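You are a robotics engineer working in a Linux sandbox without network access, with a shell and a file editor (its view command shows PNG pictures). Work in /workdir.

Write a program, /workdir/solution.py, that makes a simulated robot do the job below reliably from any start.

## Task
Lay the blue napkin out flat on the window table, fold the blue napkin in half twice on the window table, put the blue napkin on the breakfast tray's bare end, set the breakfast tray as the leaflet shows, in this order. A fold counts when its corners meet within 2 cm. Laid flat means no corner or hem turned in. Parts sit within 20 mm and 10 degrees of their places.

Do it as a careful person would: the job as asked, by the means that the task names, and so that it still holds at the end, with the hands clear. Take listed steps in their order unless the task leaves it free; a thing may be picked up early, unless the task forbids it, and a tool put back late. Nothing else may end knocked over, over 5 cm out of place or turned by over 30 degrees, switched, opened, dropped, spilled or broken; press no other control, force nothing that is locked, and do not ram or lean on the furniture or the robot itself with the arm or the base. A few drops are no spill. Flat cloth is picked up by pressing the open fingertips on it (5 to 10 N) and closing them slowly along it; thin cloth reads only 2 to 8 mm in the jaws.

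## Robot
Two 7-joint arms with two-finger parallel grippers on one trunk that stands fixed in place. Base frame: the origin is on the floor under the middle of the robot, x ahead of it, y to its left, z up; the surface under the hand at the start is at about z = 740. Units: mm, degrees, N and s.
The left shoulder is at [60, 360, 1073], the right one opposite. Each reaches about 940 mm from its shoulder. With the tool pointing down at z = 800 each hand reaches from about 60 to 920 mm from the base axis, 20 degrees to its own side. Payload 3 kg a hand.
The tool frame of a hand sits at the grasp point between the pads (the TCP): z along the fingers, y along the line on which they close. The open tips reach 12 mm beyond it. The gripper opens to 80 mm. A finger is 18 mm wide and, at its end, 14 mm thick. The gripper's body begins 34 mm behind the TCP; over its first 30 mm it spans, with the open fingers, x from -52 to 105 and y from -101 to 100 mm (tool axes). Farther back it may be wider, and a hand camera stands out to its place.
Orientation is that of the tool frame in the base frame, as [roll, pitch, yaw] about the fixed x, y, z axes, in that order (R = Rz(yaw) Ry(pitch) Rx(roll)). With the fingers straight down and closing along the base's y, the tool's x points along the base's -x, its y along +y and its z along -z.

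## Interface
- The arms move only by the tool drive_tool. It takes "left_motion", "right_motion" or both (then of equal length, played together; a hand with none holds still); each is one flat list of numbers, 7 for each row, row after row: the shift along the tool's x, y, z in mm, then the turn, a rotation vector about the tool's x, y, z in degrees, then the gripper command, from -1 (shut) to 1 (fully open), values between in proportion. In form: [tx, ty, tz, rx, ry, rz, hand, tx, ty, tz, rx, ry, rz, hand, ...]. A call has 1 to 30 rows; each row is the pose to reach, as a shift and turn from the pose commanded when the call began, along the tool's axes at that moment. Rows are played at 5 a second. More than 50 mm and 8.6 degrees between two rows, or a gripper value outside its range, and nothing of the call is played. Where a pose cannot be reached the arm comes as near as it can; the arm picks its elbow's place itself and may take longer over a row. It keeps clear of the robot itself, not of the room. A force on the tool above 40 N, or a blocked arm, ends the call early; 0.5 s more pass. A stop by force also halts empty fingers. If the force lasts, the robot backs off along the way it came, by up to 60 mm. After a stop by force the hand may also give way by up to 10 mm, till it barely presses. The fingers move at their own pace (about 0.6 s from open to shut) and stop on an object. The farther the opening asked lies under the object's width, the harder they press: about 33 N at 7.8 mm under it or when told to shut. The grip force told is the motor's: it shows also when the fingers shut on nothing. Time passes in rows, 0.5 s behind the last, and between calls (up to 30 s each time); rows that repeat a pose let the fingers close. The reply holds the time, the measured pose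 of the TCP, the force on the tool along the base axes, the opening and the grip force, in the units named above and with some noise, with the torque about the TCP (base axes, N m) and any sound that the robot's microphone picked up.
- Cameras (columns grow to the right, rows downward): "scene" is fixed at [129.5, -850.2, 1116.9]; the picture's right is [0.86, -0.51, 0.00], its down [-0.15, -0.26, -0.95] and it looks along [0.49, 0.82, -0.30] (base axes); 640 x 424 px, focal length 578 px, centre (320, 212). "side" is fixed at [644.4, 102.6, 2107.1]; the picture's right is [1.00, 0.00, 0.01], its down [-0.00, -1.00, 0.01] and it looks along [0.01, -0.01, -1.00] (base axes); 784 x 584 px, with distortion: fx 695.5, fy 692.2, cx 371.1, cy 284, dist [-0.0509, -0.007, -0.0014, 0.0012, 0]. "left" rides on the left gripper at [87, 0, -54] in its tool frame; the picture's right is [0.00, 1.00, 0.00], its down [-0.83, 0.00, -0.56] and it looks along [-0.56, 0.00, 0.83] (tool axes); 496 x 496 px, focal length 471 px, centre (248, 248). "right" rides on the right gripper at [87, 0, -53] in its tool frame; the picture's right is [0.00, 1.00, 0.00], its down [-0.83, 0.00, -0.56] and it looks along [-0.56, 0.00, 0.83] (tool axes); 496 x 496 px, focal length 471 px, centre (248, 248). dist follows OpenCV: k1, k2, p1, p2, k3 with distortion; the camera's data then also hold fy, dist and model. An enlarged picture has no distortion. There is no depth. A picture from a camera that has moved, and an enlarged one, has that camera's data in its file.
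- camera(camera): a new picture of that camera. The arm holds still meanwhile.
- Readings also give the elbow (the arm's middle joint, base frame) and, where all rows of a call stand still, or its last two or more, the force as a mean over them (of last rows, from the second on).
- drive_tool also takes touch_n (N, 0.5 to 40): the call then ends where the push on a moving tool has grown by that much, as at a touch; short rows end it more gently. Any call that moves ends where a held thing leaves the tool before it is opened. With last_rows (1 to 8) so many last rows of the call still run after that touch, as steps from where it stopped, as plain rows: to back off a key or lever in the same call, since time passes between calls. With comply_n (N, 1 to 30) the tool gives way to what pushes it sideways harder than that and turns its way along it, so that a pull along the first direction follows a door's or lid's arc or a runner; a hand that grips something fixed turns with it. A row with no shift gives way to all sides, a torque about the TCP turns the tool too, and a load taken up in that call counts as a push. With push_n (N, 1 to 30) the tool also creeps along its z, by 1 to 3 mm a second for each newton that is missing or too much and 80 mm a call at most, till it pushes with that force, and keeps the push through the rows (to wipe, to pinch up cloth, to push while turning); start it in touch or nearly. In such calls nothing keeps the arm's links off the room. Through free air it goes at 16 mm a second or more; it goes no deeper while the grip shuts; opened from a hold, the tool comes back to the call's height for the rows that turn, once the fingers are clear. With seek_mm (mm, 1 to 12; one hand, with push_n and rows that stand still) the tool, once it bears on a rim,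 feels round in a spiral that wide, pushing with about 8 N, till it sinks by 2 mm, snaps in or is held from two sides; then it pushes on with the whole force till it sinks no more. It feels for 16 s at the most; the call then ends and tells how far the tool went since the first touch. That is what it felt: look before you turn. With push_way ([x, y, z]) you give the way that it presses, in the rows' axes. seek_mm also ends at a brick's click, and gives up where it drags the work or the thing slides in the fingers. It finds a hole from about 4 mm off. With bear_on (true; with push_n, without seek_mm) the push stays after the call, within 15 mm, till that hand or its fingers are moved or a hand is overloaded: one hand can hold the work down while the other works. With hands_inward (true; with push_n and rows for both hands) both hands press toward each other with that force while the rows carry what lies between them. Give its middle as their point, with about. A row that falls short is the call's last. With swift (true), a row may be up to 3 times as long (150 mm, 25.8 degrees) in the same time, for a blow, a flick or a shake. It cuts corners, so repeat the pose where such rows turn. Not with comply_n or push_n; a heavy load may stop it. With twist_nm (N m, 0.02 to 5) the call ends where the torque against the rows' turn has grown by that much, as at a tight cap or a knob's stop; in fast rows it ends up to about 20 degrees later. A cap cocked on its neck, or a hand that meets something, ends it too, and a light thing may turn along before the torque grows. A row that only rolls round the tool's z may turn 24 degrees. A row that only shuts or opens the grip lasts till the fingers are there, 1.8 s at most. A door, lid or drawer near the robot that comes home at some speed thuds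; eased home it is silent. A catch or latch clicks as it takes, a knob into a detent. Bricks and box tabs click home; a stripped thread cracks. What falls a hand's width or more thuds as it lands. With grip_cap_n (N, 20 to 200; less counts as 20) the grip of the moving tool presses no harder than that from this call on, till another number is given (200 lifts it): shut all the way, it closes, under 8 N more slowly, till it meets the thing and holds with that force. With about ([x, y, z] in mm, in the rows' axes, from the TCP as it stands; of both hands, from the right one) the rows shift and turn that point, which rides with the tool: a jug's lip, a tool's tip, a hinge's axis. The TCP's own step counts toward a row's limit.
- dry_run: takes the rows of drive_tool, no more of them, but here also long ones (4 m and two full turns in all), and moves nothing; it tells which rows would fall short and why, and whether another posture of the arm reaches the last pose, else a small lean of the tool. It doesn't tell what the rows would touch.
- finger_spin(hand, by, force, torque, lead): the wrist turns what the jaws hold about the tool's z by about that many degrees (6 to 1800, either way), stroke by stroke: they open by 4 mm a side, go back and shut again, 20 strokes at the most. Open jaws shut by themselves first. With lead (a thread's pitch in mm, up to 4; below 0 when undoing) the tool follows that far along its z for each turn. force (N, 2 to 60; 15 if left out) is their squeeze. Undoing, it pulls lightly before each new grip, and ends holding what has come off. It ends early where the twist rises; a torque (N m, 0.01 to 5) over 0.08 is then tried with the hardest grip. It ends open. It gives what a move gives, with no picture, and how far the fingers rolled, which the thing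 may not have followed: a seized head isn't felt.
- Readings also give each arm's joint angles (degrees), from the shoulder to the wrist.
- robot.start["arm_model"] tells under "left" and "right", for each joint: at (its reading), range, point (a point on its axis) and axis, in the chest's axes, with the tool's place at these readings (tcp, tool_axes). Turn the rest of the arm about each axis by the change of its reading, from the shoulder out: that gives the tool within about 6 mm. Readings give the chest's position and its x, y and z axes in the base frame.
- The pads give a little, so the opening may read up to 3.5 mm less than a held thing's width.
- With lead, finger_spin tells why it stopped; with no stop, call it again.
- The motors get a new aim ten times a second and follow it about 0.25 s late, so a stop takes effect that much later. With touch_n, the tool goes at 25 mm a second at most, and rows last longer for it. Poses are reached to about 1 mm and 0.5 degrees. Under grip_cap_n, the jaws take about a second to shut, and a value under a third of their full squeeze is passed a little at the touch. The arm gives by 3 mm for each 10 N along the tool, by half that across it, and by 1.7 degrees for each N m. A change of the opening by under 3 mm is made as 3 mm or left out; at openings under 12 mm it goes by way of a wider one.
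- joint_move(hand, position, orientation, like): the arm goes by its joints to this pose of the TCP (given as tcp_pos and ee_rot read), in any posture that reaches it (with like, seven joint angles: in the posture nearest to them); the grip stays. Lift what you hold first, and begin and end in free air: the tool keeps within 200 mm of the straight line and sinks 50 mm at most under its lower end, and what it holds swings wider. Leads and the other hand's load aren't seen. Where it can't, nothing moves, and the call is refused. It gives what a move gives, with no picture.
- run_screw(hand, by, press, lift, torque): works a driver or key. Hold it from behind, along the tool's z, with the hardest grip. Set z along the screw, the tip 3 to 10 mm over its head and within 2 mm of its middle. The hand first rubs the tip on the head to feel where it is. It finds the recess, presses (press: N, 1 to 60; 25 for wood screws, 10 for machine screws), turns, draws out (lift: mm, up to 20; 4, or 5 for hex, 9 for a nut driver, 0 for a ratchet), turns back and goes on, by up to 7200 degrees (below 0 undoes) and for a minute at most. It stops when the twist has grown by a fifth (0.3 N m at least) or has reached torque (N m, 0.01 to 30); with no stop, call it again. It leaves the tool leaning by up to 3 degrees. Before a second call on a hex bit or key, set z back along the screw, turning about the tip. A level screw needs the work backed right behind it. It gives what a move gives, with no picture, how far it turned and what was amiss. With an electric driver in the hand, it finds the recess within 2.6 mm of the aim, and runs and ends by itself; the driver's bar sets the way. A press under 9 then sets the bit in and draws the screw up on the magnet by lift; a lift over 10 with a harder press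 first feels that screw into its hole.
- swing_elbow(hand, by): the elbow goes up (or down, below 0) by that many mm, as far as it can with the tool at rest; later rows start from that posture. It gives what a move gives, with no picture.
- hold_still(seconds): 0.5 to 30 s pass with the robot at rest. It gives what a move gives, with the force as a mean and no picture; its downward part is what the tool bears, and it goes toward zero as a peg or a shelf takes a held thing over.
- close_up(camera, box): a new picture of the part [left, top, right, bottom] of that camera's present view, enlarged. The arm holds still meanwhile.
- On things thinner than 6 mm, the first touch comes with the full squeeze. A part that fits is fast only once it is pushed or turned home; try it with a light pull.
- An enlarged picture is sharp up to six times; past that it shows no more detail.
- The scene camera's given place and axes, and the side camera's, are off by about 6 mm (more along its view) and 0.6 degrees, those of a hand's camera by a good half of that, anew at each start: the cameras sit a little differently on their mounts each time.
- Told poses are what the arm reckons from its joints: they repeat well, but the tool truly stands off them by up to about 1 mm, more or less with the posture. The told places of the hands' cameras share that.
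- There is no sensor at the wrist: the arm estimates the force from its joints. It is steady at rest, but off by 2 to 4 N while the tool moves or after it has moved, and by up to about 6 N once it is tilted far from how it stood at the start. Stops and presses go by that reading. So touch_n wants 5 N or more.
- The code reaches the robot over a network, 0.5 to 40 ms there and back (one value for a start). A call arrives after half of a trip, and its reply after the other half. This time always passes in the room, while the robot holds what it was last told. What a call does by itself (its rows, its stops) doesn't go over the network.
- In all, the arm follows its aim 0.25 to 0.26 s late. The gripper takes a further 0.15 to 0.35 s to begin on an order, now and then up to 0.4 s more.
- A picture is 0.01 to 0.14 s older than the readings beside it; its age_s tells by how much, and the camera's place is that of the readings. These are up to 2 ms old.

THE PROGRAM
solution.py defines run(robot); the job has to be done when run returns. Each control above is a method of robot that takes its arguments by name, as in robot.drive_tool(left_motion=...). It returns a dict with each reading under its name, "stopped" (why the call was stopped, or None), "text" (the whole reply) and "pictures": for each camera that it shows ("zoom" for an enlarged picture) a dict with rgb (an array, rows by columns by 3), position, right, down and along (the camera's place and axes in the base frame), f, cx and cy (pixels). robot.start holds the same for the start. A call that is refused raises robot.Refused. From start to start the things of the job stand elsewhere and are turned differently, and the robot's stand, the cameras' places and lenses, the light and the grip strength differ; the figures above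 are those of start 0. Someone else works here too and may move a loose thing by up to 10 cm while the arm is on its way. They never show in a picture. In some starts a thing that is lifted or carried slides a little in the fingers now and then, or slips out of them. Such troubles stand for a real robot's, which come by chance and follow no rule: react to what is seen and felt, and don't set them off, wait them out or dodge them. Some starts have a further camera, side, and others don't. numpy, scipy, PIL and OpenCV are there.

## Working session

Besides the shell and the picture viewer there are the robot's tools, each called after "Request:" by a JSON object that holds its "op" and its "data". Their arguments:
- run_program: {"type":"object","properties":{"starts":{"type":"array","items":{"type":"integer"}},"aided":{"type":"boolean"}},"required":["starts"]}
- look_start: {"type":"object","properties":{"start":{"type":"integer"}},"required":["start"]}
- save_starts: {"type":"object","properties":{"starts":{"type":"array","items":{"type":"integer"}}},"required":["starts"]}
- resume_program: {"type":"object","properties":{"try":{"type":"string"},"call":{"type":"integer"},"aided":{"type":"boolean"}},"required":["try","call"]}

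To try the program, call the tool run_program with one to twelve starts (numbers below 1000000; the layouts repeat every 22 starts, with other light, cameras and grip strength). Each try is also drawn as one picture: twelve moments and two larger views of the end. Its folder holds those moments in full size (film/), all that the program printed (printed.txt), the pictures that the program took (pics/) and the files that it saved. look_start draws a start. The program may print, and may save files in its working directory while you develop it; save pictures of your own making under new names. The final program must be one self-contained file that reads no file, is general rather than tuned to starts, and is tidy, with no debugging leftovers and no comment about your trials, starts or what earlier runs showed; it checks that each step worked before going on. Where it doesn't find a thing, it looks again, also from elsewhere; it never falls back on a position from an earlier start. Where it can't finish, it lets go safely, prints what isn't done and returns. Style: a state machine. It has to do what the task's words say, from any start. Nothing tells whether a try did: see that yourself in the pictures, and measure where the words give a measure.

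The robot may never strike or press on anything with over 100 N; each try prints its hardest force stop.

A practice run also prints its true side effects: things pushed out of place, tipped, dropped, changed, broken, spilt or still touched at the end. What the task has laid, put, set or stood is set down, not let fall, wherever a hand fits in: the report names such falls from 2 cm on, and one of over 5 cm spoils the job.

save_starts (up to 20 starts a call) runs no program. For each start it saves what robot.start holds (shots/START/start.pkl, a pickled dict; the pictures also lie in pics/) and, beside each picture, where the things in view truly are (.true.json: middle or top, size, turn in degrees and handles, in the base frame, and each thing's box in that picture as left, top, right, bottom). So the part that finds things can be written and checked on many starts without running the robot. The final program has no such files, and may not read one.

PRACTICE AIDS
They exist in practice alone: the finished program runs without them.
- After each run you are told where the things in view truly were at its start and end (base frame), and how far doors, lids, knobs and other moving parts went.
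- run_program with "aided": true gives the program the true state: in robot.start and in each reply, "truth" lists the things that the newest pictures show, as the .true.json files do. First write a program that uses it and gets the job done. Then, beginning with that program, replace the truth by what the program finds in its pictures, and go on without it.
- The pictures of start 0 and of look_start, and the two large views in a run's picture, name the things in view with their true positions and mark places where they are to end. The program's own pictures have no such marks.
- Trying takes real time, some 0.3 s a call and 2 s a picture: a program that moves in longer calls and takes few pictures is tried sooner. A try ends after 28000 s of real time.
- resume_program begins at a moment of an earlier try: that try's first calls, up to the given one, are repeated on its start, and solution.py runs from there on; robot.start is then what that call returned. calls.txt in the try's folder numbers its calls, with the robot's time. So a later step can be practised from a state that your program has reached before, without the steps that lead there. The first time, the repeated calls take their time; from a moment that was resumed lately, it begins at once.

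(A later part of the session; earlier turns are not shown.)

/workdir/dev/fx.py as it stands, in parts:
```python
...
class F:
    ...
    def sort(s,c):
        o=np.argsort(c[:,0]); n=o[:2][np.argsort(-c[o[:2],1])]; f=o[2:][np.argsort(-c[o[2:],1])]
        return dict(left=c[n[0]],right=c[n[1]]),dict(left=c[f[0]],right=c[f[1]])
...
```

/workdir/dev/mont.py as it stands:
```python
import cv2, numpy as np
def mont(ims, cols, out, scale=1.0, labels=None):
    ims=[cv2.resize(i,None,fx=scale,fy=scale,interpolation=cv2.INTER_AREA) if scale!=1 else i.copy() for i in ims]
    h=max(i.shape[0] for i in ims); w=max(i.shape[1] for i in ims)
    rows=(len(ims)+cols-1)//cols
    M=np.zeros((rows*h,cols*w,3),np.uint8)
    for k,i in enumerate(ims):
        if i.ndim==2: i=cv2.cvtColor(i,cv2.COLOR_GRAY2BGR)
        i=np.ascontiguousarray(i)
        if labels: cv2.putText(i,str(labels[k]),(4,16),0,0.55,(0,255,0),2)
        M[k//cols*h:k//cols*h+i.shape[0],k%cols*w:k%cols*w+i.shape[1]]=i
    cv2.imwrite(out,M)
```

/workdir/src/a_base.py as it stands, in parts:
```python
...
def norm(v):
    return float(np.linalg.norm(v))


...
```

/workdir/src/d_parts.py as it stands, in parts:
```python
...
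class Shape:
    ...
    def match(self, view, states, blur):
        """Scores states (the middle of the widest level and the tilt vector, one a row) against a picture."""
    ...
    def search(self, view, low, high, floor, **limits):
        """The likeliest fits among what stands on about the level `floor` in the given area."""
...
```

Request:
{"op": "run_program", "data": {"starts": [0,1,2,3,4,5,6,7,8,9,10,11], "aided": true}}

```text
start 0: the program ran to its end; ended at 159 s after 83 calls; force stops 0; side effects: none; picture: runs/018_start0/film.png
truly, at the start (base frame, mm): blue napkin middle [757.0, 113.0, 761.0], its own corners [[747.0, 140.0, 741.0], [803.0, 209.0, 749.0], [728.0, 68.0, 749.0], [687.0, 24.0, 741.0]], 17% lying open; window table top [925.0, 100.0, 740.0], turned -90.0 degrees; breakfast tray's bare end top [673.0, 425.0, 747.0], turned -90.0 degrees; coffee bowl middle [762.0, -184.0, 782.0], turned -92.0 degrees; egg cup middle [777.0, -312.0, 773.0], turned -56.0 degrees; butter pot middle [586.0, -90.0, 760.0], turned 93.0 degrees; boiled egg middle [709.0, -278.0, 780.0], turned -92.0 degrees; butter pot lid middle [637.0, -249.0, 767.0], turned 59.0 degrees; crockery board middle [706.0, -217.0, 751.0], turned -92.0 degrees; breakfast tray middle [745.0, 425.0, 750.0], turned -90.0 degrees
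truly, at the end (base frame, mm): blue napkin middle [690.0, 136.0, 743.0], its own corners [[857.0, -26.0, 743.0], [802.0, 288.0, 743.0], [521.0, 219.0, 741.0], [521.0, -11.0, 744.0]], 84% lying open; window table top [925.0, 100.0, 740.0], turned -90.0 degrees; breakfast tray's bare end top [673.0, 425.0, 747.0], turned -90.0 degrees; coffee bowl middle [863.0, -264.0, 780.0], turned 57.0 degrees; egg cup middle [777.0, -312.0, 773.0], turned -56.0 degrees; butter pot middle [586.0, -90.0, 760.0], turned 93.0 degrees; boiled egg middle [709.0, -278.0, 780.0], turned -92.0 degrees; butter pot lid middle [637.0, -249.0, 767.0], turned 59.0 degrees; crockery board middle [706.0, -217.0, 751.0], turned -92.0 degrees

start 1: the program ran to its end; ended at 151 s after 80 calls; force stops 0; side effects: none; picture: runs/018_start1/film.png
truly, at the start (base frame, mm): blue napkin middle [705.0, 59.0, 760.0], its own corners [[712.0, 94.0, 741.0], [781.0, 141.0, 746.0], [658.0, 7.0, 751.0], [604.0, 1.0, 752.0]], 21% lying open; window table top [925.0, 50.0, 740.0], turned -90.0 degrees; breakfast tray's bare end top [673.0, 375.0, 747.0], turned -90.0 degrees; coffee bowl middle [765.0, -225.0, 782.0], turned -90.0 degrees; egg cup middle [561.0, -219.0, 761.0], turned 165.0 degrees; butter pot middle [663.0, -400.0, 760.0], turned -74.0 degrees; boiled egg middle [715.0, -320.0, 780.0], turned -90.0 degrees; butter pot lid middle [632.0, -305.0, 767.0], turned -90.0 degrees; breakfast tray middle [745.0, 375.0, 750.0], turned -90.0 degrees; crockery board middle [710.0, -260.0, 751.0], turned -90.0 degrees
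truly, at the end (base frame, mm): blue napkin middle [646.0, 61.0, 738.0], its own corners [[515.0, -110.0, 706.0], [504.0, 210.0, 691.0], [795.0, 232.0, 741.0], [818.0, -98.0, 741.0]], 88% lying open; window table top [925.0, 50.0, 740.0], turned -90.0 degrees; breakfast tray's bare end top [673.0, 375.0, 747.0], turned -90.0 degrees; coffee bowl middle [765.0, -225.0, 782.0], turned -90.0 degrees; egg cup middle [561.0, -219.0, 761.0], turned 165.0 degrees; butter pot middle [663.0, -400.0, 760.0], turned -74.0 degrees; boiled egg middle [715.0, -320.0, 780.0], turned -90.0 degrees; butter pot lid middle [632.0, -305.0, 767.0], turned -90.0 degrees; crockery board middle [710.0, -260.0, 751.0], turned -90.0 degrees

start 2: the program ran to its end; ended at 150 s after 77 calls; force stops 0; side effects: none; picture: runs/018_start2/film.png
truly, at the start (base frame, mm): blue napkin middle [734.0, -50.0, 761.0], its own corners [[727.0, -28.0, 741.0], [821.0, 9.0, 746.0], [679.0, -101.0, 744.0], [627.0, -83.0, 742.0]], 20% lying open; window table top [925.0, -50.0, 740.0], turned -90.0 degrees; breakfast tray's bare end top [673.0, 275.0, 747.0], turned -90.0 degrees; coffee bowl middle [765.0, -325.0, 782.0], turned -90.0 degrees; egg cup middle [823.0, -480.0, 767.0], turned -172.0 degrees; butter pot middle [653.0, -498.0, 760.0], turned 151.0 degrees; boiled egg middle [715.0, -420.0, 780.0], turned -90.0 degrees; butter pot lid middle [632.0, -405.0, 767.0], turned -90.0 degrees; breakfast tray middle [745.0, 275.0, 750.0], turned -90.0 degrees; crockery board middle [710.0, -360.0, 751.0], turned -90.0 degrees
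truly, at the end (base frame, mm): blue napkin middle [824.0, 92.0, 764.0], its own corners [[783.0, 119.0, 761.0], [789.0, 77.0, 741.0], [892.0, 129.0, 742.0], [729.0, 101.0, 746.0]], 17% lying open; window table top [925.0, -50.0, 740.0], turned -90.0 degrees; breakfast tray's bare end top [673.0, 275.0, 747.0], turned -90.0 degrees; coffee bowl middle [765.0, -325.0, 782.0], turned -90.0 degrees; egg cup middle [823.0, -480.0, 767.0], turned -172.0 degrees; butter pot middle [653.0, -498.0, 760.0], turned 151.0 degrees; boiled egg middle [715.0, -420.0, 780.0], turned -90.0 degrees; butter pot lid middle [632.0, -405.0, 767.0], turned -90.0 degrees; crockery board middle [710.0, -360.0, 751.0], turned -90.0 degrees

start 3: the program ran to its end; ended at 160 s after 82 calls; force stops 0; side effects: none; picture: runs/018_start3/film.png
truly, at the start (base frame, mm): blue napkin middle [755.0, 51.0, 759.0], its own corners [[747.0, 77.0, 741.0], [790.0, 158.0, 750.0], [720.0, -1.0, 754.0], [667.0, -19.0, 744.0]], 21% lying open; window table top [925.0, 50.0, 740.0], turned -90.0 degrees; breakfast tray's bare end top [673.0, 375.0, 747.0], turned -90.0 degrees; coffee bowl middle [765.0, -225.0, 782.0], turned -90.0 degrees; egg cup middle [709.0, -388.0, 761.0], turned -170.0 degrees; butter pot middle [791.0, -401.0, 760.0], turned 121.0 degrees; boiled egg middle [715.0, -320.0, 780.0], turned -90.0 degrees; butter pot lid middle [624.0, -277.0, 767.0], turned 116.0 degrees; breakfast tray middle [745.0, 375.0, 750.0], turned -90.0 degrees
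truly, at the end (base frame, mm): blue napkin middle [795.0, 169.0, 752.0], its own corners [[872.0, 192.0, 766.0], [821.0, 113.0, 741.0], [630.0, 103.0, 741.0], [700.0, 144.0, 743.0]], 25% lying open; window table top [925.0, 50.0, 740.0], turned -90.0 degrees; breakfast tray's bare end top [673.0, 375.0, 747.0], turned -90.0 degrees; coffee bowl middle [765.0, -225.0, 782.0], turned -90.0 degrees; egg cup middle [709.0, -388.0, 761.0], turned -170.0 degrees; butter pot middle [791.0, -401.0, 760.0], turned 121.0 degrees; boiled egg middle [715.0, -320.0, 780.0], turned -90.0 degrees; butter pot lid middle [624.0, -277.0, 767.0], turned 116.0 degrees; crockery board middle [710.0, -260.0, 751.0], turned -90.0 degrees

start 4: the program ran to its end; ended at 164 s after 80 calls; force stops 0; side effects: none; picture: runs/018_start4/film.png
truly, at the start (base frame, mm): blue napkin middle [776.0, 142.0, 758.0], its own corners [[773.0, 172.0, 741.0], [819.0, 248.0, 751.0], [734.0, 66.0, 741.0], [690.0, 76.0, 746.0]], 20% lying open; window table top [925.0, 150.0, 740.0], turned -90.0 degrees; breakfast tray's bare end top [673.0, 475.0, 747.0], turned -90.0 degrees; coffee bowl middle [778.0, -135.0, 782.0], turned -87.0 degrees; egg cup middle [732.0, -297.0, 761.0], turned 7.0 degrees; butter pot middle [588.0, -52.0, 760.0], turned -170.0 degrees; boiled egg middle [734.0, -233.0, 780.0], turned -87.0 degrees; butter pot lid middle [677.0, -149.0, 767.0], turned 56.0 degrees; crockery board middle [725.0, -173.0, 751.0], turned -87.0 degrees; breakfast tray middle [745.0, 475.0, 750.0], turned -90.0 degrees
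truly, at the end (base frame, mm): blue napkin middle [690.0, 188.0, 741.0], its own corners [[543.0, 358.0, 745.0], [514.0, 38.0, 747.0], [843.0, 16.0, 744.0], [811.0, 296.0, 746.0]], 97% lying open; window table top [925.0, 150.0, 740.0], turned -90.0 degrees; breakfast tray's bare end top [673.0, 475.0, 747.0], turned -90.0 degrees; coffee bowl middle [778.0, -135.0, 792.0], turned -95.0 degrees; egg cup middle [732.0, -297.0, 761.0], turned 7.0 degrees; butter pot middle [588.0, -52.0, 760.0], turned -170.0 degrees; boiled egg middle [734.0, -233.0, 780.0], turned -87.0 degrees; butter pot lid middle [677.0, -149.0, 767.0], turned 56.0 degrees

start 5: the program ran to its end; ended at 146 s after 81 calls; force stops 0; side effects: none; picture: runs/018_start5/film.png
truly, at the start (base frame, mm): blue napkin middle [730.0, 114.0, 760.0], its own corners [[746.0, 153.0, 741.0], [786.0, 193.0, 747.0], [680.0, 57.0, 741.0], [630.0, 59.0, 747.0]], 20% lying open; window table top [925.0, 100.0, 740.0], turned -90.0 degrees; breakfast tray's bare end top [673.0, 425.0, 747.0], turned -90.0 degrees; coffee bowl middle [765.0, -175.0, 782.0], turned -90.0 degrees; egg cup middle [559.0, -136.0, 761.0], turned 29.0 degrees; butter pot middle [707.0, -360.0, 760.0], turned 13.0 degrees; boiled egg middle [715.0, -270.0, 780.0], turned -90.0 degrees; butter pot lid middle [656.0, -180.0, 767.0], turned 155.0 degrees; breakfast tray middle [745.0, 425.0, 750.0], turned -90.0 degrees; crockery board middle [710.0, -210.0, 751.0], turned -90.0 degrees
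truly, at the end (base frame, mm): blue napkin middle [825.0, 222.0, 756.0], its own corners [[736.0, 187.0, 743.0], [866.0, 256.0, 758.0], [899.0, 134.0, 750.0], [872.0, 205.0, 741.0]], 21% lying open; window table top [925.0, 100.0, 740.0], turned -90.0 degrees; breakfast tray's bare end top [673.0, 425.0, 747.0], turned -90.0 degrees; coffee bowl middle [765.0, -175.0, 782.0], turned -90.0 degrees; egg cup middle [559.0, -136.0, 761.0], turned 29.0 degrees; butter pot middle [707.0, -360.0, 760.0], turned 13.0 degrees; boiled egg middle [715.0, -270.0, 780.0], turned -90.0 degrees; butter pot lid middle [656.0, -180.0, 767.0], turned 155.0 degrees; crockery board middle [710.0, -210.0, 751.0], turned -90.0 degrees

start 6: the program ran to its end; ended at 144 s after 81 calls; force stops 0; side effects: none; picture: runs/018_start6/film.png
truly, at the start (base frame, mm): blue napkin middle [672.0, 42.0, 758.0], its own corners [[674.0, 65.0, 741.0], [730.0, 140.0, 745.0], [646.0, 11.0, 753.0], [594.0, -47.0, 749.0]], 20% lying open; window table top [925.0, 50.0, 740.0], turned -90.0 degrees; breakfast tray's bare end top [673.0, 375.0, 747.0], turned -90.0 degrees; coffee bowl middle [774.0, -235.0, 782.0], turned -92.0 degrees; egg cup middle [710.0, -396.0, 761.0], turned -57.0 degrees; butter pot middle [799.0, -405.0, 760.0], turned -72.0 degrees; boiled egg middle [721.0, -328.0, 780.0], turned -92.0 degrees; butter pot lid middle [650.0, -239.0, 767.0], turned 141.0 degrees; crockery board middle [718.0, -268.0, 751.0], turned -92.0 degrees; breakfast tray middle [745.0, 375.0, 750.0], turned -90.0 degrees
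truly, at the end (base frame, mm): blue napkin middle [836.0, 165.0, 758.0], its own corners [[656.0, 133.0, 747.0], [908.0, 214.0, 741.0], [860.0, 132.0, 758.0], [810.0, 158.0, 741.0]], 21% lying open; window table top [925.0, 50.0, 740.0], turned -90.0 degrees; breakfast tray's bare end top [673.0, 375.0, 747.0], turned -90.0 degrees; coffee bowl middle [774.0, -235.0, 782.0], turned -92.0 degrees; egg cup middle [710.0, -396.0, 761.0], turned -57.0 degrees; butter pot middle [799.0, -405.0, 760.0], turned -72.0 degrees; boiled egg middle [721.0, -328.0, 780.0], turned -92.0 degrees; butter pot lid middle [650.0, -239.0, 767.0], turned 141.0 degrees; crockery board middle [718.0, -268.0, 751.0], turned -92.0 degrees

start 7: the program ran to its end; ended at 152 s after 79 calls; force stops 0; side effects: none; picture: runs/018_start7/film.png
truly, at the start (base frame, mm): blue napkin middle [719.0, 51.0, 758.0], its own corners [[718.0, 83.0, 741.0], [783.0, 136.0, 746.0], [671.0, -26.0, 741.0], [620.0, -3.0, 748.0]], 21% lying open; window table top [925.0, 50.0, 740.0], turned -90.0 degrees; breakfast tray's bare end top [673.0, 375.0, 747.0], turned -90.0 degrees; coffee bowl middle [772.0, -230.0, 782.0], turned -83.0 degrees; egg cup middle [847.0, -376.0, 761.0], turned -125.0 degrees; butter pot middle [565.0, -222.0, 766.0], turned 66.0 degrees; boiled egg middle [772.0, -331.0, 779.0], turned -5.0 degrees; butter pot lid middle [631.0, -315.0, 767.0], turned -88.0 degrees; breakfast tray middle [745.0, 375.0, 750.0], turned -90.0 degrees; crockery board middle [707.0, -267.0, 751.0], turned -88.0 degrees
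truly, at the end (base frame, mm): blue napkin middle [728.0, 71.0, 741.0], its own corners [[563.0, -91.0, 741.0], [571.0, 192.0, 741.0], [829.0, 184.0, 745.0], [821.0, -95.0, 743.0]], 81% lying open; window table top [925.0, 50.0, 740.0], turned -90.0 degrees; breakfast tray's bare end top [673.0, 375.0, 747.0], turned -90.0 degrees; coffee bowl middle [772.0, -230.0, 782.0], turned -83.0 degrees; egg cup middle [847.0, -376.0, 761.0], turned -125.0 degrees; butter pot middle [565.0, -222.0, 766.0], turned 66.0 degrees; boiled egg middle [772.0, -331.0, 779.0], turned -5.0 degrees; butter pot lid middle [631.0, -315.0, 767.0], turned -88.0 degrees; crockery board middle [707.0, -267.0, 751.0], turned -88.0 degrees

start 8: the program ran to its end; ended at 146 s after 78 calls; force stops 0; side effects: none; picture: runs/018_start8/film.png
truly, at the start (base frame, mm): blue napkin middle [716.0, 63.0, 760.0], its own corners [[721.0, 94.0, 741.0], [766.0, 163.0, 752.0], [681.0, -27.0, 741.0], [641.0, -21.0, 741.0]], 20% lying open; window table top [925.0, 50.0, 740.0], turned -90.0 degrees; breakfast tray's bare end top [673.0, 375.0, 747.0], turned -90.0 degrees; coffee bowl middle [765.0, -225.0, 782.0], turned -90.0 degrees; egg cup middle [844.0, -319.0, 768.0], turned -14.0 degrees; butter pot middle [609.0, -215.0, 772.0], turned 31.0 degrees; boiled egg middle [715.0, -320.0, 780.0], turned -90.0 degrees; butter pot lid middle [632.0, -305.0, 767.0], turned -90.0 degrees; crockery board middle [710.0, -260.0, 751.0], turned -90.0 degrees; breakfast tray middle [745.0, 375.0, 750.0], turned -90.0 degrees
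truly, at the end (base frame, mm): blue napkin middle [769.0, 164.0, 751.0], its own corners [[665.0, 106.0, 746.0], [589.0, 120.0, 753.0], [722.0, 227.0, 744.0], [846.0, 142.0, 748.0]], 29% lying open; window table top [925.0, 50.0, 740.0], turned -90.0 degrees; breakfast tray's bare end top [673.0, 375.0, 747.0], turned -90.0 degrees; coffee bowl middle [765.0, -225.0, 782.0], turned -90.0 degrees; egg cup middle [844.0, -319.0, 768.0], turned -14.0 degrees; butter pot middle [609.0, -215.0, 772.0], turned 31.0 degrees; boiled egg middle [715.0, -320.0, 780.0], turned -90.0 degrees; butter pot lid middle [632.0, -305.0, 767.0], turned -90.0 degrees; crockery board middle [710.0, -260.0, 751.0], turned -90.0 degrees

start 9: the program ran to its end; ended at 166 s after 88 calls; force stops 1, the hardest at 40 N; side effects: none; picture: runs/018_start9/film.png
truly, at the start (base frame, mm): blue napkin middle [684.0, 140.0, 760.0], its own corners [[674.0, 174.0, 741.0], [752.0, 217.0, 742.0], [643.0, 74.0, 741.0], [596.0, 64.0, 750.0]], 20% lying open; window table top [925.0, 150.0, 740.0], turned -90.0 degrees; breakfast tray's bare end top [673.0, 475.0, 747.0], turned -90.0 degrees; coffee bowl middle [765.0, -125.0, 782.0], turned -90.0 degrees; egg cup middle [768.0, -319.0, 761.0], turned -17.0 degrees; butter pot middle [624.0, -300.0, 760.0], turned 30.0 degrees; boiled egg middle [715.0, -220.0, 780.0], turned -90.0 degrees; butter pot lid middle [615.0, -132.0, 767.0], turned 123.0 degrees; crockery board middle [710.0, -160.0, 751.0], turned -90.0 degrees; breakfast tray middle [745.0, 475.0, 750.0], turned -90.0 degrees
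truly, at the end (base frame, mm): blue napkin middle [789.0, 277.0, 753.0], its own corners [[674.0, 143.0, 741.0], [693.0, 327.0, 741.0], [851.0, 170.0, 741.0], [819.0, 353.0, 748.0]], 33% lying open; window table top [925.0, 150.0, 740.0], turned -90.0 degrees; breakfast tray's bare end top [711.0, 505.0, 747.0], turned -102.0 degrees; coffee bowl middle [765.0, -125.0, 782.0], turned -90.0 degrees; egg cup middle [768.0, -319.0, 761.0], turned -17.0 degrees; butter pot middle [624.0, -300.0, 760.0], turned 30.0 degrees; boiled egg middle [715.0, -220.0, 780.0], turned -90.0 degrees; butter pot lid middle [615.0, -132.0, 767.0], turned 123.0 degrees; crockery board middle [710.0, -160.0, 751.0], turned -90.0 degrees

start 10: the program ran to its end; ended at 154 s after 76 calls; force stops 0; side effects: none; picture: runs/018_start10/film.png
truly, at the start (base frame, mm): blue napkin middle [746.0, 95.0, 759.0], its own corners [[741.0, 127.0, 741.0], [785.0, 195.0, 752.0], [724.0, 35.0, 741.0], [676.0, 9.0, 741.0]], 20% lying open; window table top [925.0, 100.0, 740.0], turned -90.0 degrees; breakfast tray's bare end top [673.0, 425.0, 747.0], turned -90.0 degrees; coffee bowl middle [765.0, -175.0, 782.0], turned -90.0 degrees; egg cup middle [766.0, -341.0, 761.0], turned 29.0 degrees; butter pot middle [552.0, -203.0, 760.0], turned 63.0 degrees; boiled egg middle [715.0, -270.0, 780.0], turned -90.0 degrees; butter pot lid middle [632.0, -255.0, 767.0], turned -90.0 degrees; breakfast tray middle [745.0, 425.0, 750.0], turned -90.0 degrees
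truly, at the end (base frame, mm): blue napkin middle [724.0, 79.0, 742.0], its own corners [[584.0, -93.0, 741.0], [550.0, 227.0, 741.0], [830.0, 252.0, 748.0], [804.0, -66.0, 742.0]], 87% lying open; window table top [925.0, 100.0, 740.0], turned -90.0 degrees; breakfast tray's bare end top [673.0, 425.0, 747.0], turned -90.0 degrees; coffee bowl middle [765.0, -175.0, 782.0], turned -90.0 degrees; egg cup middle [766.0, -341.0, 761.0], turned 29.0 degrees; butter pot middle [552.0, -203.0, 760.0], turned 63.0 degrees; boiled egg middle [715.0, -270.0, 780.0], turned -90.0 degrees; butter pot lid middle [632.0, -255.0, 767.0], turned -90.0 degrees; crockery board middle [710.0, -210.0, 751.0], turned -90.0 degrees

start 11: the program ran to its end; ended at 164 s after 77 calls; force stops 0; side effects: none; picture: runs/018_start11/film.png
truly, at the start (base frame, mm): blue napkin middle [676.0, 100.0, 760.0], its own corners [[670.0, 132.0, 741.0], [707.0, 206.0, 748.0], [666.0, 22.0, 741.0], [593.0, 22.0, 743.0]], 21% lying open; window table top [925.0, 100.0, 740.0], turned -90.0 degrees; breakfast tray's bare end top [673.0, 425.0, 747.0], turned -90.0 degrees; coffee bowl middle [765.0, -175.0, 782.0], turned -90.0 degrees; egg cup middle [685.0, -358.0, 761.0], turned -110.0 degrees; butter pot middle [545.0, -193.0, 760.0], turned -151.0 degrees; boiled egg middle [715.0, -270.0, 780.0], turned -90.0 degrees; butter pot lid middle [642.0, -263.0, 767.0], turned -139.0 degrees; crockery board middle [710.0, -210.0, 751.0], turned -90.0 degrees
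truly, at the end (base frame, mm): blue napkin middle [731.0, 125.0, 741.0], its own corners [[576.0, -36.0, 745.0], [573.0, 214.0, 741.0], [833.0, 213.0, 747.0], [824.0, -33.0, 747.0]], 76% lying open; window table top [925.0, 100.0, 740.0], turned -90.0 degrees; breakfast tray's bare end top [673.0, 425.0, 747.0], turned -90.0 degrees; coffee bowl middle [765.0, -175.0, 782.0], turned -90.0 degrees; egg cup middle [685.0, -358.0, 761.0], turned -110.0 degrees; butter pot middle [545.0, -193.0, 760.0], turned -151.0 degrees; boiled egg middle [715.0, -270.0, 780.0], turned -90.0 degrees; butter pot lid middle [642.0, -263.0, 767.0], turned -139.0 degrees; crockery board middle [710.0, -210.0, 751.0], turned -90.0 degrees
```

```bash
cd /workdir; cat > dev/sum.py <<'E'
import sys,glob,re
run=sys.argv[1]; only=[int(a) for a in sys.argv[2:]]
for d in sorted(glob.glob(f'/workdir/runs/{run}_start*'),key=lambda d:int(d.split('start')[1])):
    S=int(d.split('start')[1]); out=[]
    if only and S not in only: continue
    for l in open(d+'/log.txt'):
        m=re.match(r'#(\d+) (\d+)s (.*)',l.strip())
        if not m: continue
        n,t,r=m.groups(); op=re.search(r'open ([\d.]+)',r); op=op.group(1).lstrip('0') if op else ''
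        if r.startswith('LOOK'): out.append(f"| #{n} {t}s LOOK{op}"+('FLAT' if 'flat True' in r else ''))
        elif r.startswith('drawn'): out.append('draw'+r.split()[2])
        elif r.startswith('side'): out.append('side'+r.split()[1]+'/'+r.split()[-1])
        elif r.startswith('opened'): out.append('open'+op)
        elif r.startswith('hems') and r!='hems []': out.append(r[4:].replace(' ',''))
        elif r.startswith('laid'): out.append(r.split()[1]+op)
        elif r.startswith('slid '): out.append('slid'+op)
        elif r.startswith('pinched') and re.search(r' w0\.[0-5] ',r): out.append('miss')
        elif r.startswith('SETBACK'): out.append('SB:'+re.sub(r' L\[.*','',r[8:]).replace("the napkin",'').replace('place on','').replace("'s rim can be pinched",'pl')[:34])
        elif r.startswith('STOP'): out.append('STOP:'+r[20:70])
        elif r.startswith(('FOLD','TRAY')): out.append(r.split()[0]+'g'+re.search(r'gaps ([\d ]+)',r).group(1).strip().replace(' ',','))
        elif r.startswith('NOTE'): out.append('note')
        elif r.startswith('no far'): out.append('nofar')
    print(S,' '.join(out))
E
python dev/sum.py 018; python dev/at.py 018 8 0.55 'drawn' o 2>&1 | tail -1
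```

```text
0 | #12 10s LOOK.17 draw312 | #28 40s LOOK.3 [(154,0),(84,95)] draw335 | #44 71s LOOK.3 [(125,-68)] draw420 side147/-95 open.32 toward.73 slid.84 | #83 159s LOOK.84
1 | #12 11s LOOK.21 draw360 side196/105 open.44 toward.63 slid.66 | #51 90s LOOK.66 [(250,90),(232,-91),(266,178),(223,-95),(61,1)] away.83 | #62 116s LOOK.85 [(319,1),(310,91),(259,-90),(280,-179)] toward.84 slid.88 | #80 151s LOOK.88
2 | #12 11s LOOK.2 draw332 | #29 47s LOOK.27 draw343 | #45 78s LOOK.38 [(158,-23),(153,71)] draw340 | #61 112s LOOK.29 [(155,88),(91,-9)] draw198 | #77 150s LOOK.17
3 | #12 13s LOOK.21 draw370 side127/-44 open.32 miss away.35 | #50 100s LOOK.42 [(278,81)] draw306 | #66 130s LOOK.26 draw318 | #82 160s LOOK.25
4 | #12 13s LOOK.2 draw284 | #28 43s LOOK.27 [(130,22),(124,127)] draw387 side143/90 open.54 away.81 | #60 117s LOOK.82 [(323,0),(269,4),(293,92),(279,-91),(288,-174),(280,-171)] toward.9 slid.97 | #80 164s LOOK.97
5 | #12 10s LOOK.2 miss draw179 | #33 46s LOOK.13 SB: is not in sight | #49 79s LOOK.12 draw202 | #65 112s LOOK.15 draw230 | #81 146s LOOK.21
6 | #12 11s LOOK.2 miss draw314 | #33 47s LOOK.27 draw272 | #49 78s LOOK.22 [(104,-34),(108,70)] draw185 | #65 110s LOOK.17 draw275 | #81 144s LOOK.21
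7 | #12 11s LOOK.21 draw397 side282/170 toward.71 slid.92 | #39 66s LOOK.92 [(330,86),(330,-94),(330,-95),(271,-5),(271,-7),(303,176),(291,174)] away.77 | #50 90s LOOK.82 [(302,-3),(305,87),(292,-93),(243,-176),(166,177)] toward.79 slid.92 | #68 127s LOOK.92 [(295,-2),(295,-4),(335,-92),(333,89),(300,176),(300,178)] away.78 | #79 152s LOOK.81
8 | #12 10s LOOK.2 draw386 side282/170 away.43 | #32 53s LOOK.45 [(304,-171),(244,108)] draw377 side143/93 open.26 SB:no  pl | #62 114s LOOK.29 draw330 | #78 146s LOOK.29
9 | #12 12s LOOK.2 draw305 | #28 43s LOOK.28 [(153,-34)] draw304 | #44 74s LOOK.24 [(93,13)] draw396 side97/46 open.31 SB:no  pl | #72 135s LOOK.37 draw326 | #88 166s LOOK.33
10 | #12 13s LOOK.2 draw328 | #28 45s LOOK.34 [(117,146)] draw393 side102/59 open.44 miss away.75 | #65 129s LOOK.78 [(278,-1),(257,4),(286,-91),(269,95),(253,179),(166,-173)] away.82 | #76 154s LOOK.87
11 | #12 10s LOOK.21 draw372 side162/81 open.47 away.62 | #44 82s LOOK.68 [(242,-16),(263,80),(227,-20),(211,86)] away.69 | #55 109s LOOK.75 [(280,5),(299,-90),(282,92),(283,94),(238,-87),(203,-176)] away.69 | #66 139s LOOK.73 [(287,4),(297,-86),(280,95),(282,179)] away.72 | #77 164s LOOK.76
31
```

View /workdir/view/a.png

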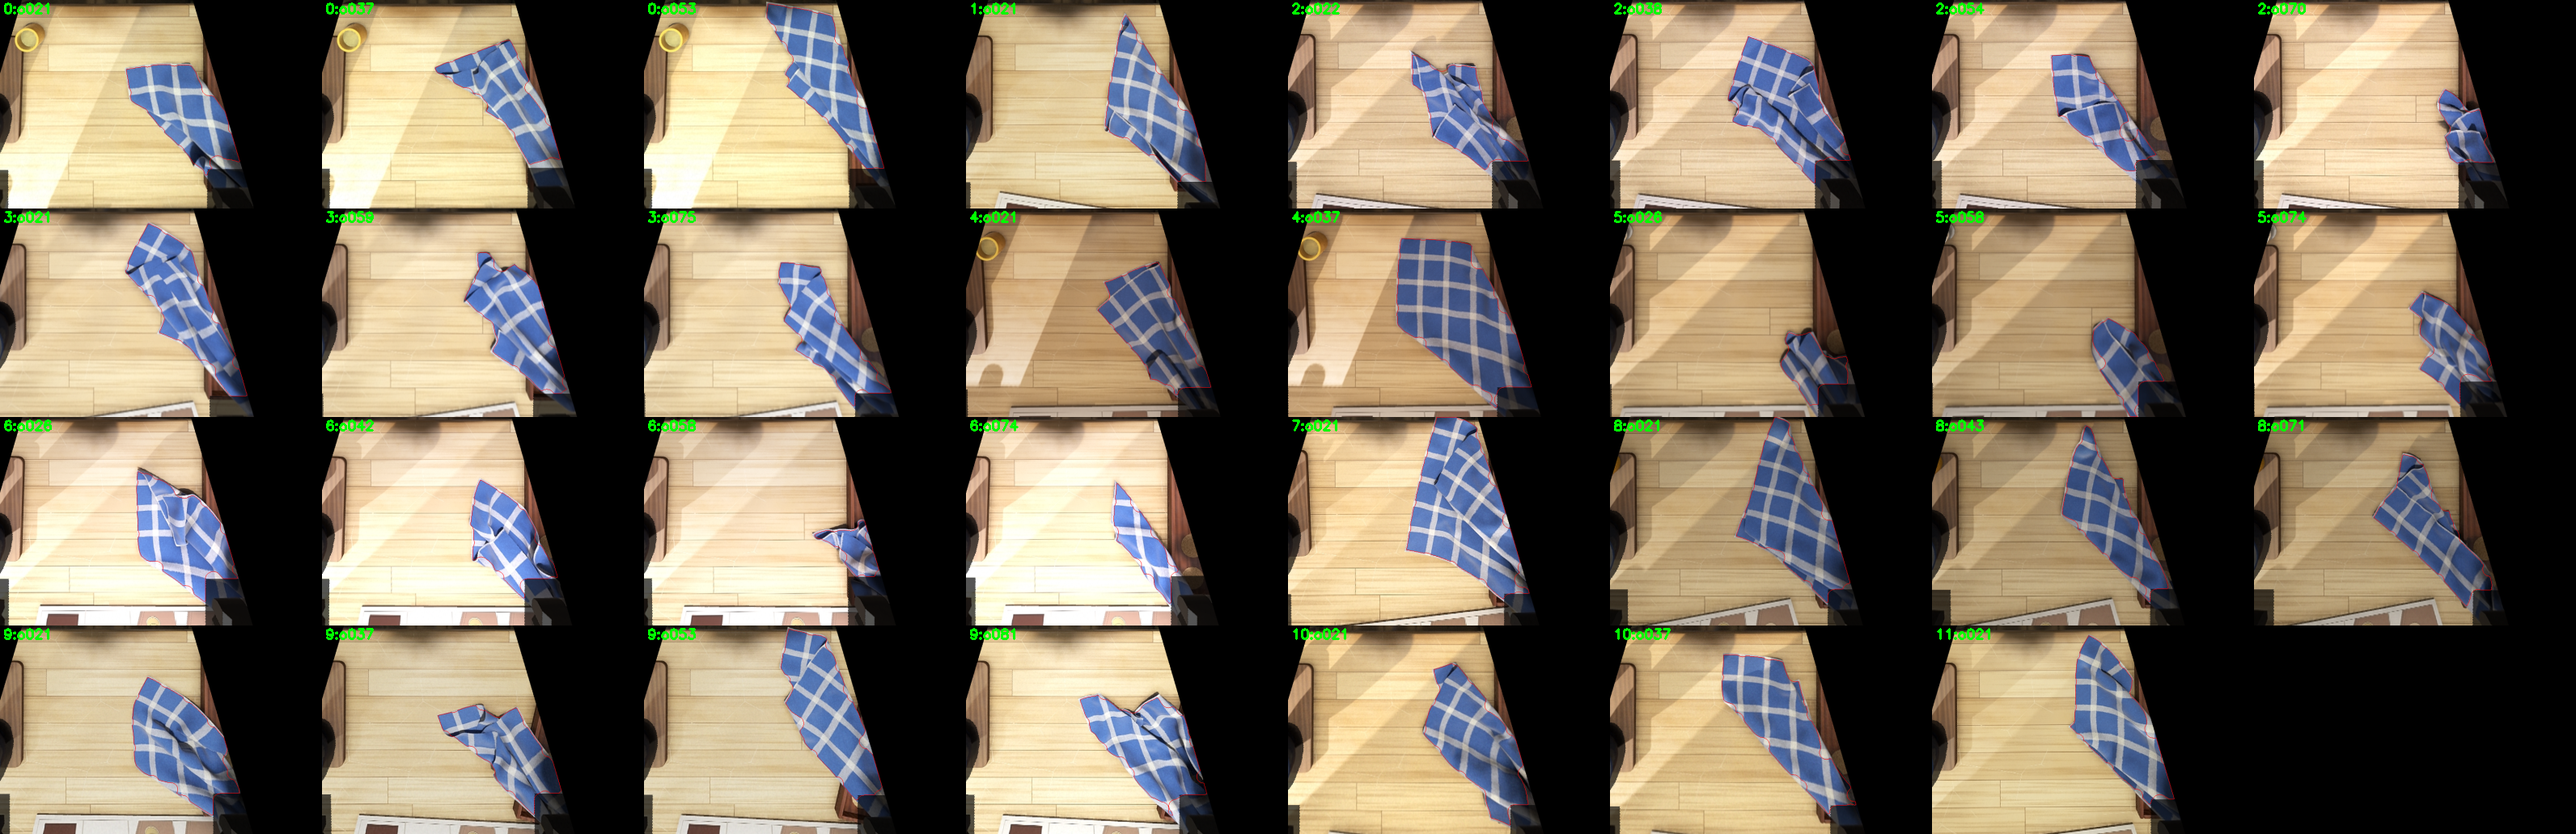

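```bash
cd /workdir; python - <<'E'
import glob,re,numpy as np
for d in sorted(glob.glob('runs/018_start*'),key=lambda d:int(d.split('start')[1])):
    o=[]
    for l in open(d+'/log.txt'):
        if 'drawn' in l:
            L=np.array(re.search(r'L\[([-\d ]+)\|',l).group(1).split(),float); C=np.array([c.split() for c in l.split('| ')[-1].split(' open')[0].split(', ')],float)
            r=np.sort(np.linalg.norm(C-L,axis=1)); o.append(f"{l.split()[4]}:w{re.search(r'w([\d.]+)',l.split('L[')[1]).group(1)} {r.astype(int)}")
    print(d[-2:],' '.join(o))
E
grep -E "STOP|NOTE" runs/018_start*/log.txt | cut -c1-260
```

```text
t0 312:w2.2 [104 169 235 319] 335:w2.5 [ 73 207 270 338] 420:w1.8 [ 35 269 286 427]
t1 360:w2.7 [ 24 222 232 367]
t2 332:w3.5 [ 43 201 259 342] 343:w2.8 [ 32 198 268 342] 340:w2.8 [ 30 177 227 342] 198:w3.5 [125 138 147 196]
t3 370:w2.6 [ 25 206 285 374] 306:w3.8 [ 23 175 256 309] 318:w2.5 [ 75 214 249 321]
t4 284:w1.7 [147 184 267 289] 387:w2.2 [ 30 221 239 393]
t5 179:w4.0 [ 22 128 174 176] 202:w1.7 [ 12  98 195 199] 230:w3.6 [ 62  82 189 232]
t6 314:w2.5 [ 61 182 247 317] 272:w3.7 [ 64  89 176 278] 185:w3.7 [ 12 113 154 190] 275:w3.7 [ 18 141 189 283]
t7 397:w2.2 [ 27 274 276 407]
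t8 386:w2.4 [ 41 239 271 386] 377:w2.0 [ 27 245 250 380] 330:w3.1 [ 42 189 289 332]
t9 305:w2.6 [ 70 182 199 306] 304:w2.0 [ 87 155 207 304] 396:w2.6 [ 22 217 247 402] 326:w2.9 [ 54 134 221 331]
10 328:w3.5 [ 33 140 225 331] 393:w2.3 [ 24 257 267 397]
11 372:w2.6 [ 37 220 261 376]
runs/018_start0/log.txt:#69 125s   NOTE ['right hand out of reach, approached as far as the arm can: row 4 (row 4: the arm is stretched; short by 3.0 mm and 0.0 degrees)']
runs/018_start10/log.txt:#58 107s   NOTE ['right hand out of reach, approached as far as the arm can: row 4 (row 4: the arm is stretched; short by 3.0 mm and 0.0 degrees)']
runs/018_start5/log.txt:#17 18s   STOP stopped in row 2 (left hand): the held thing left the tool; the commanded pose is now the measured one L[759 144 776|-30] w0.0 fz-1 R[470 -216 1121|-0] w79.9 fz1
runs/018_start8/log.txt:#66 122s   NOTE ['left hand out of reach, approached as far as the arm can: row 4 (row 4: the arm is stretched; short by 2.0 mm and 0.0 degrees)']
runs/018_start9/log.txt:#32 49s   STOP stopped in row 3 (left hand): the force on the tool passed its limit at 40 N (the readings are from after the stop); the commanded pose is now the measured one L[794 350 759|-14] w14.5 fz2 R[470 -166 1120|0] w80.0 fz0
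```

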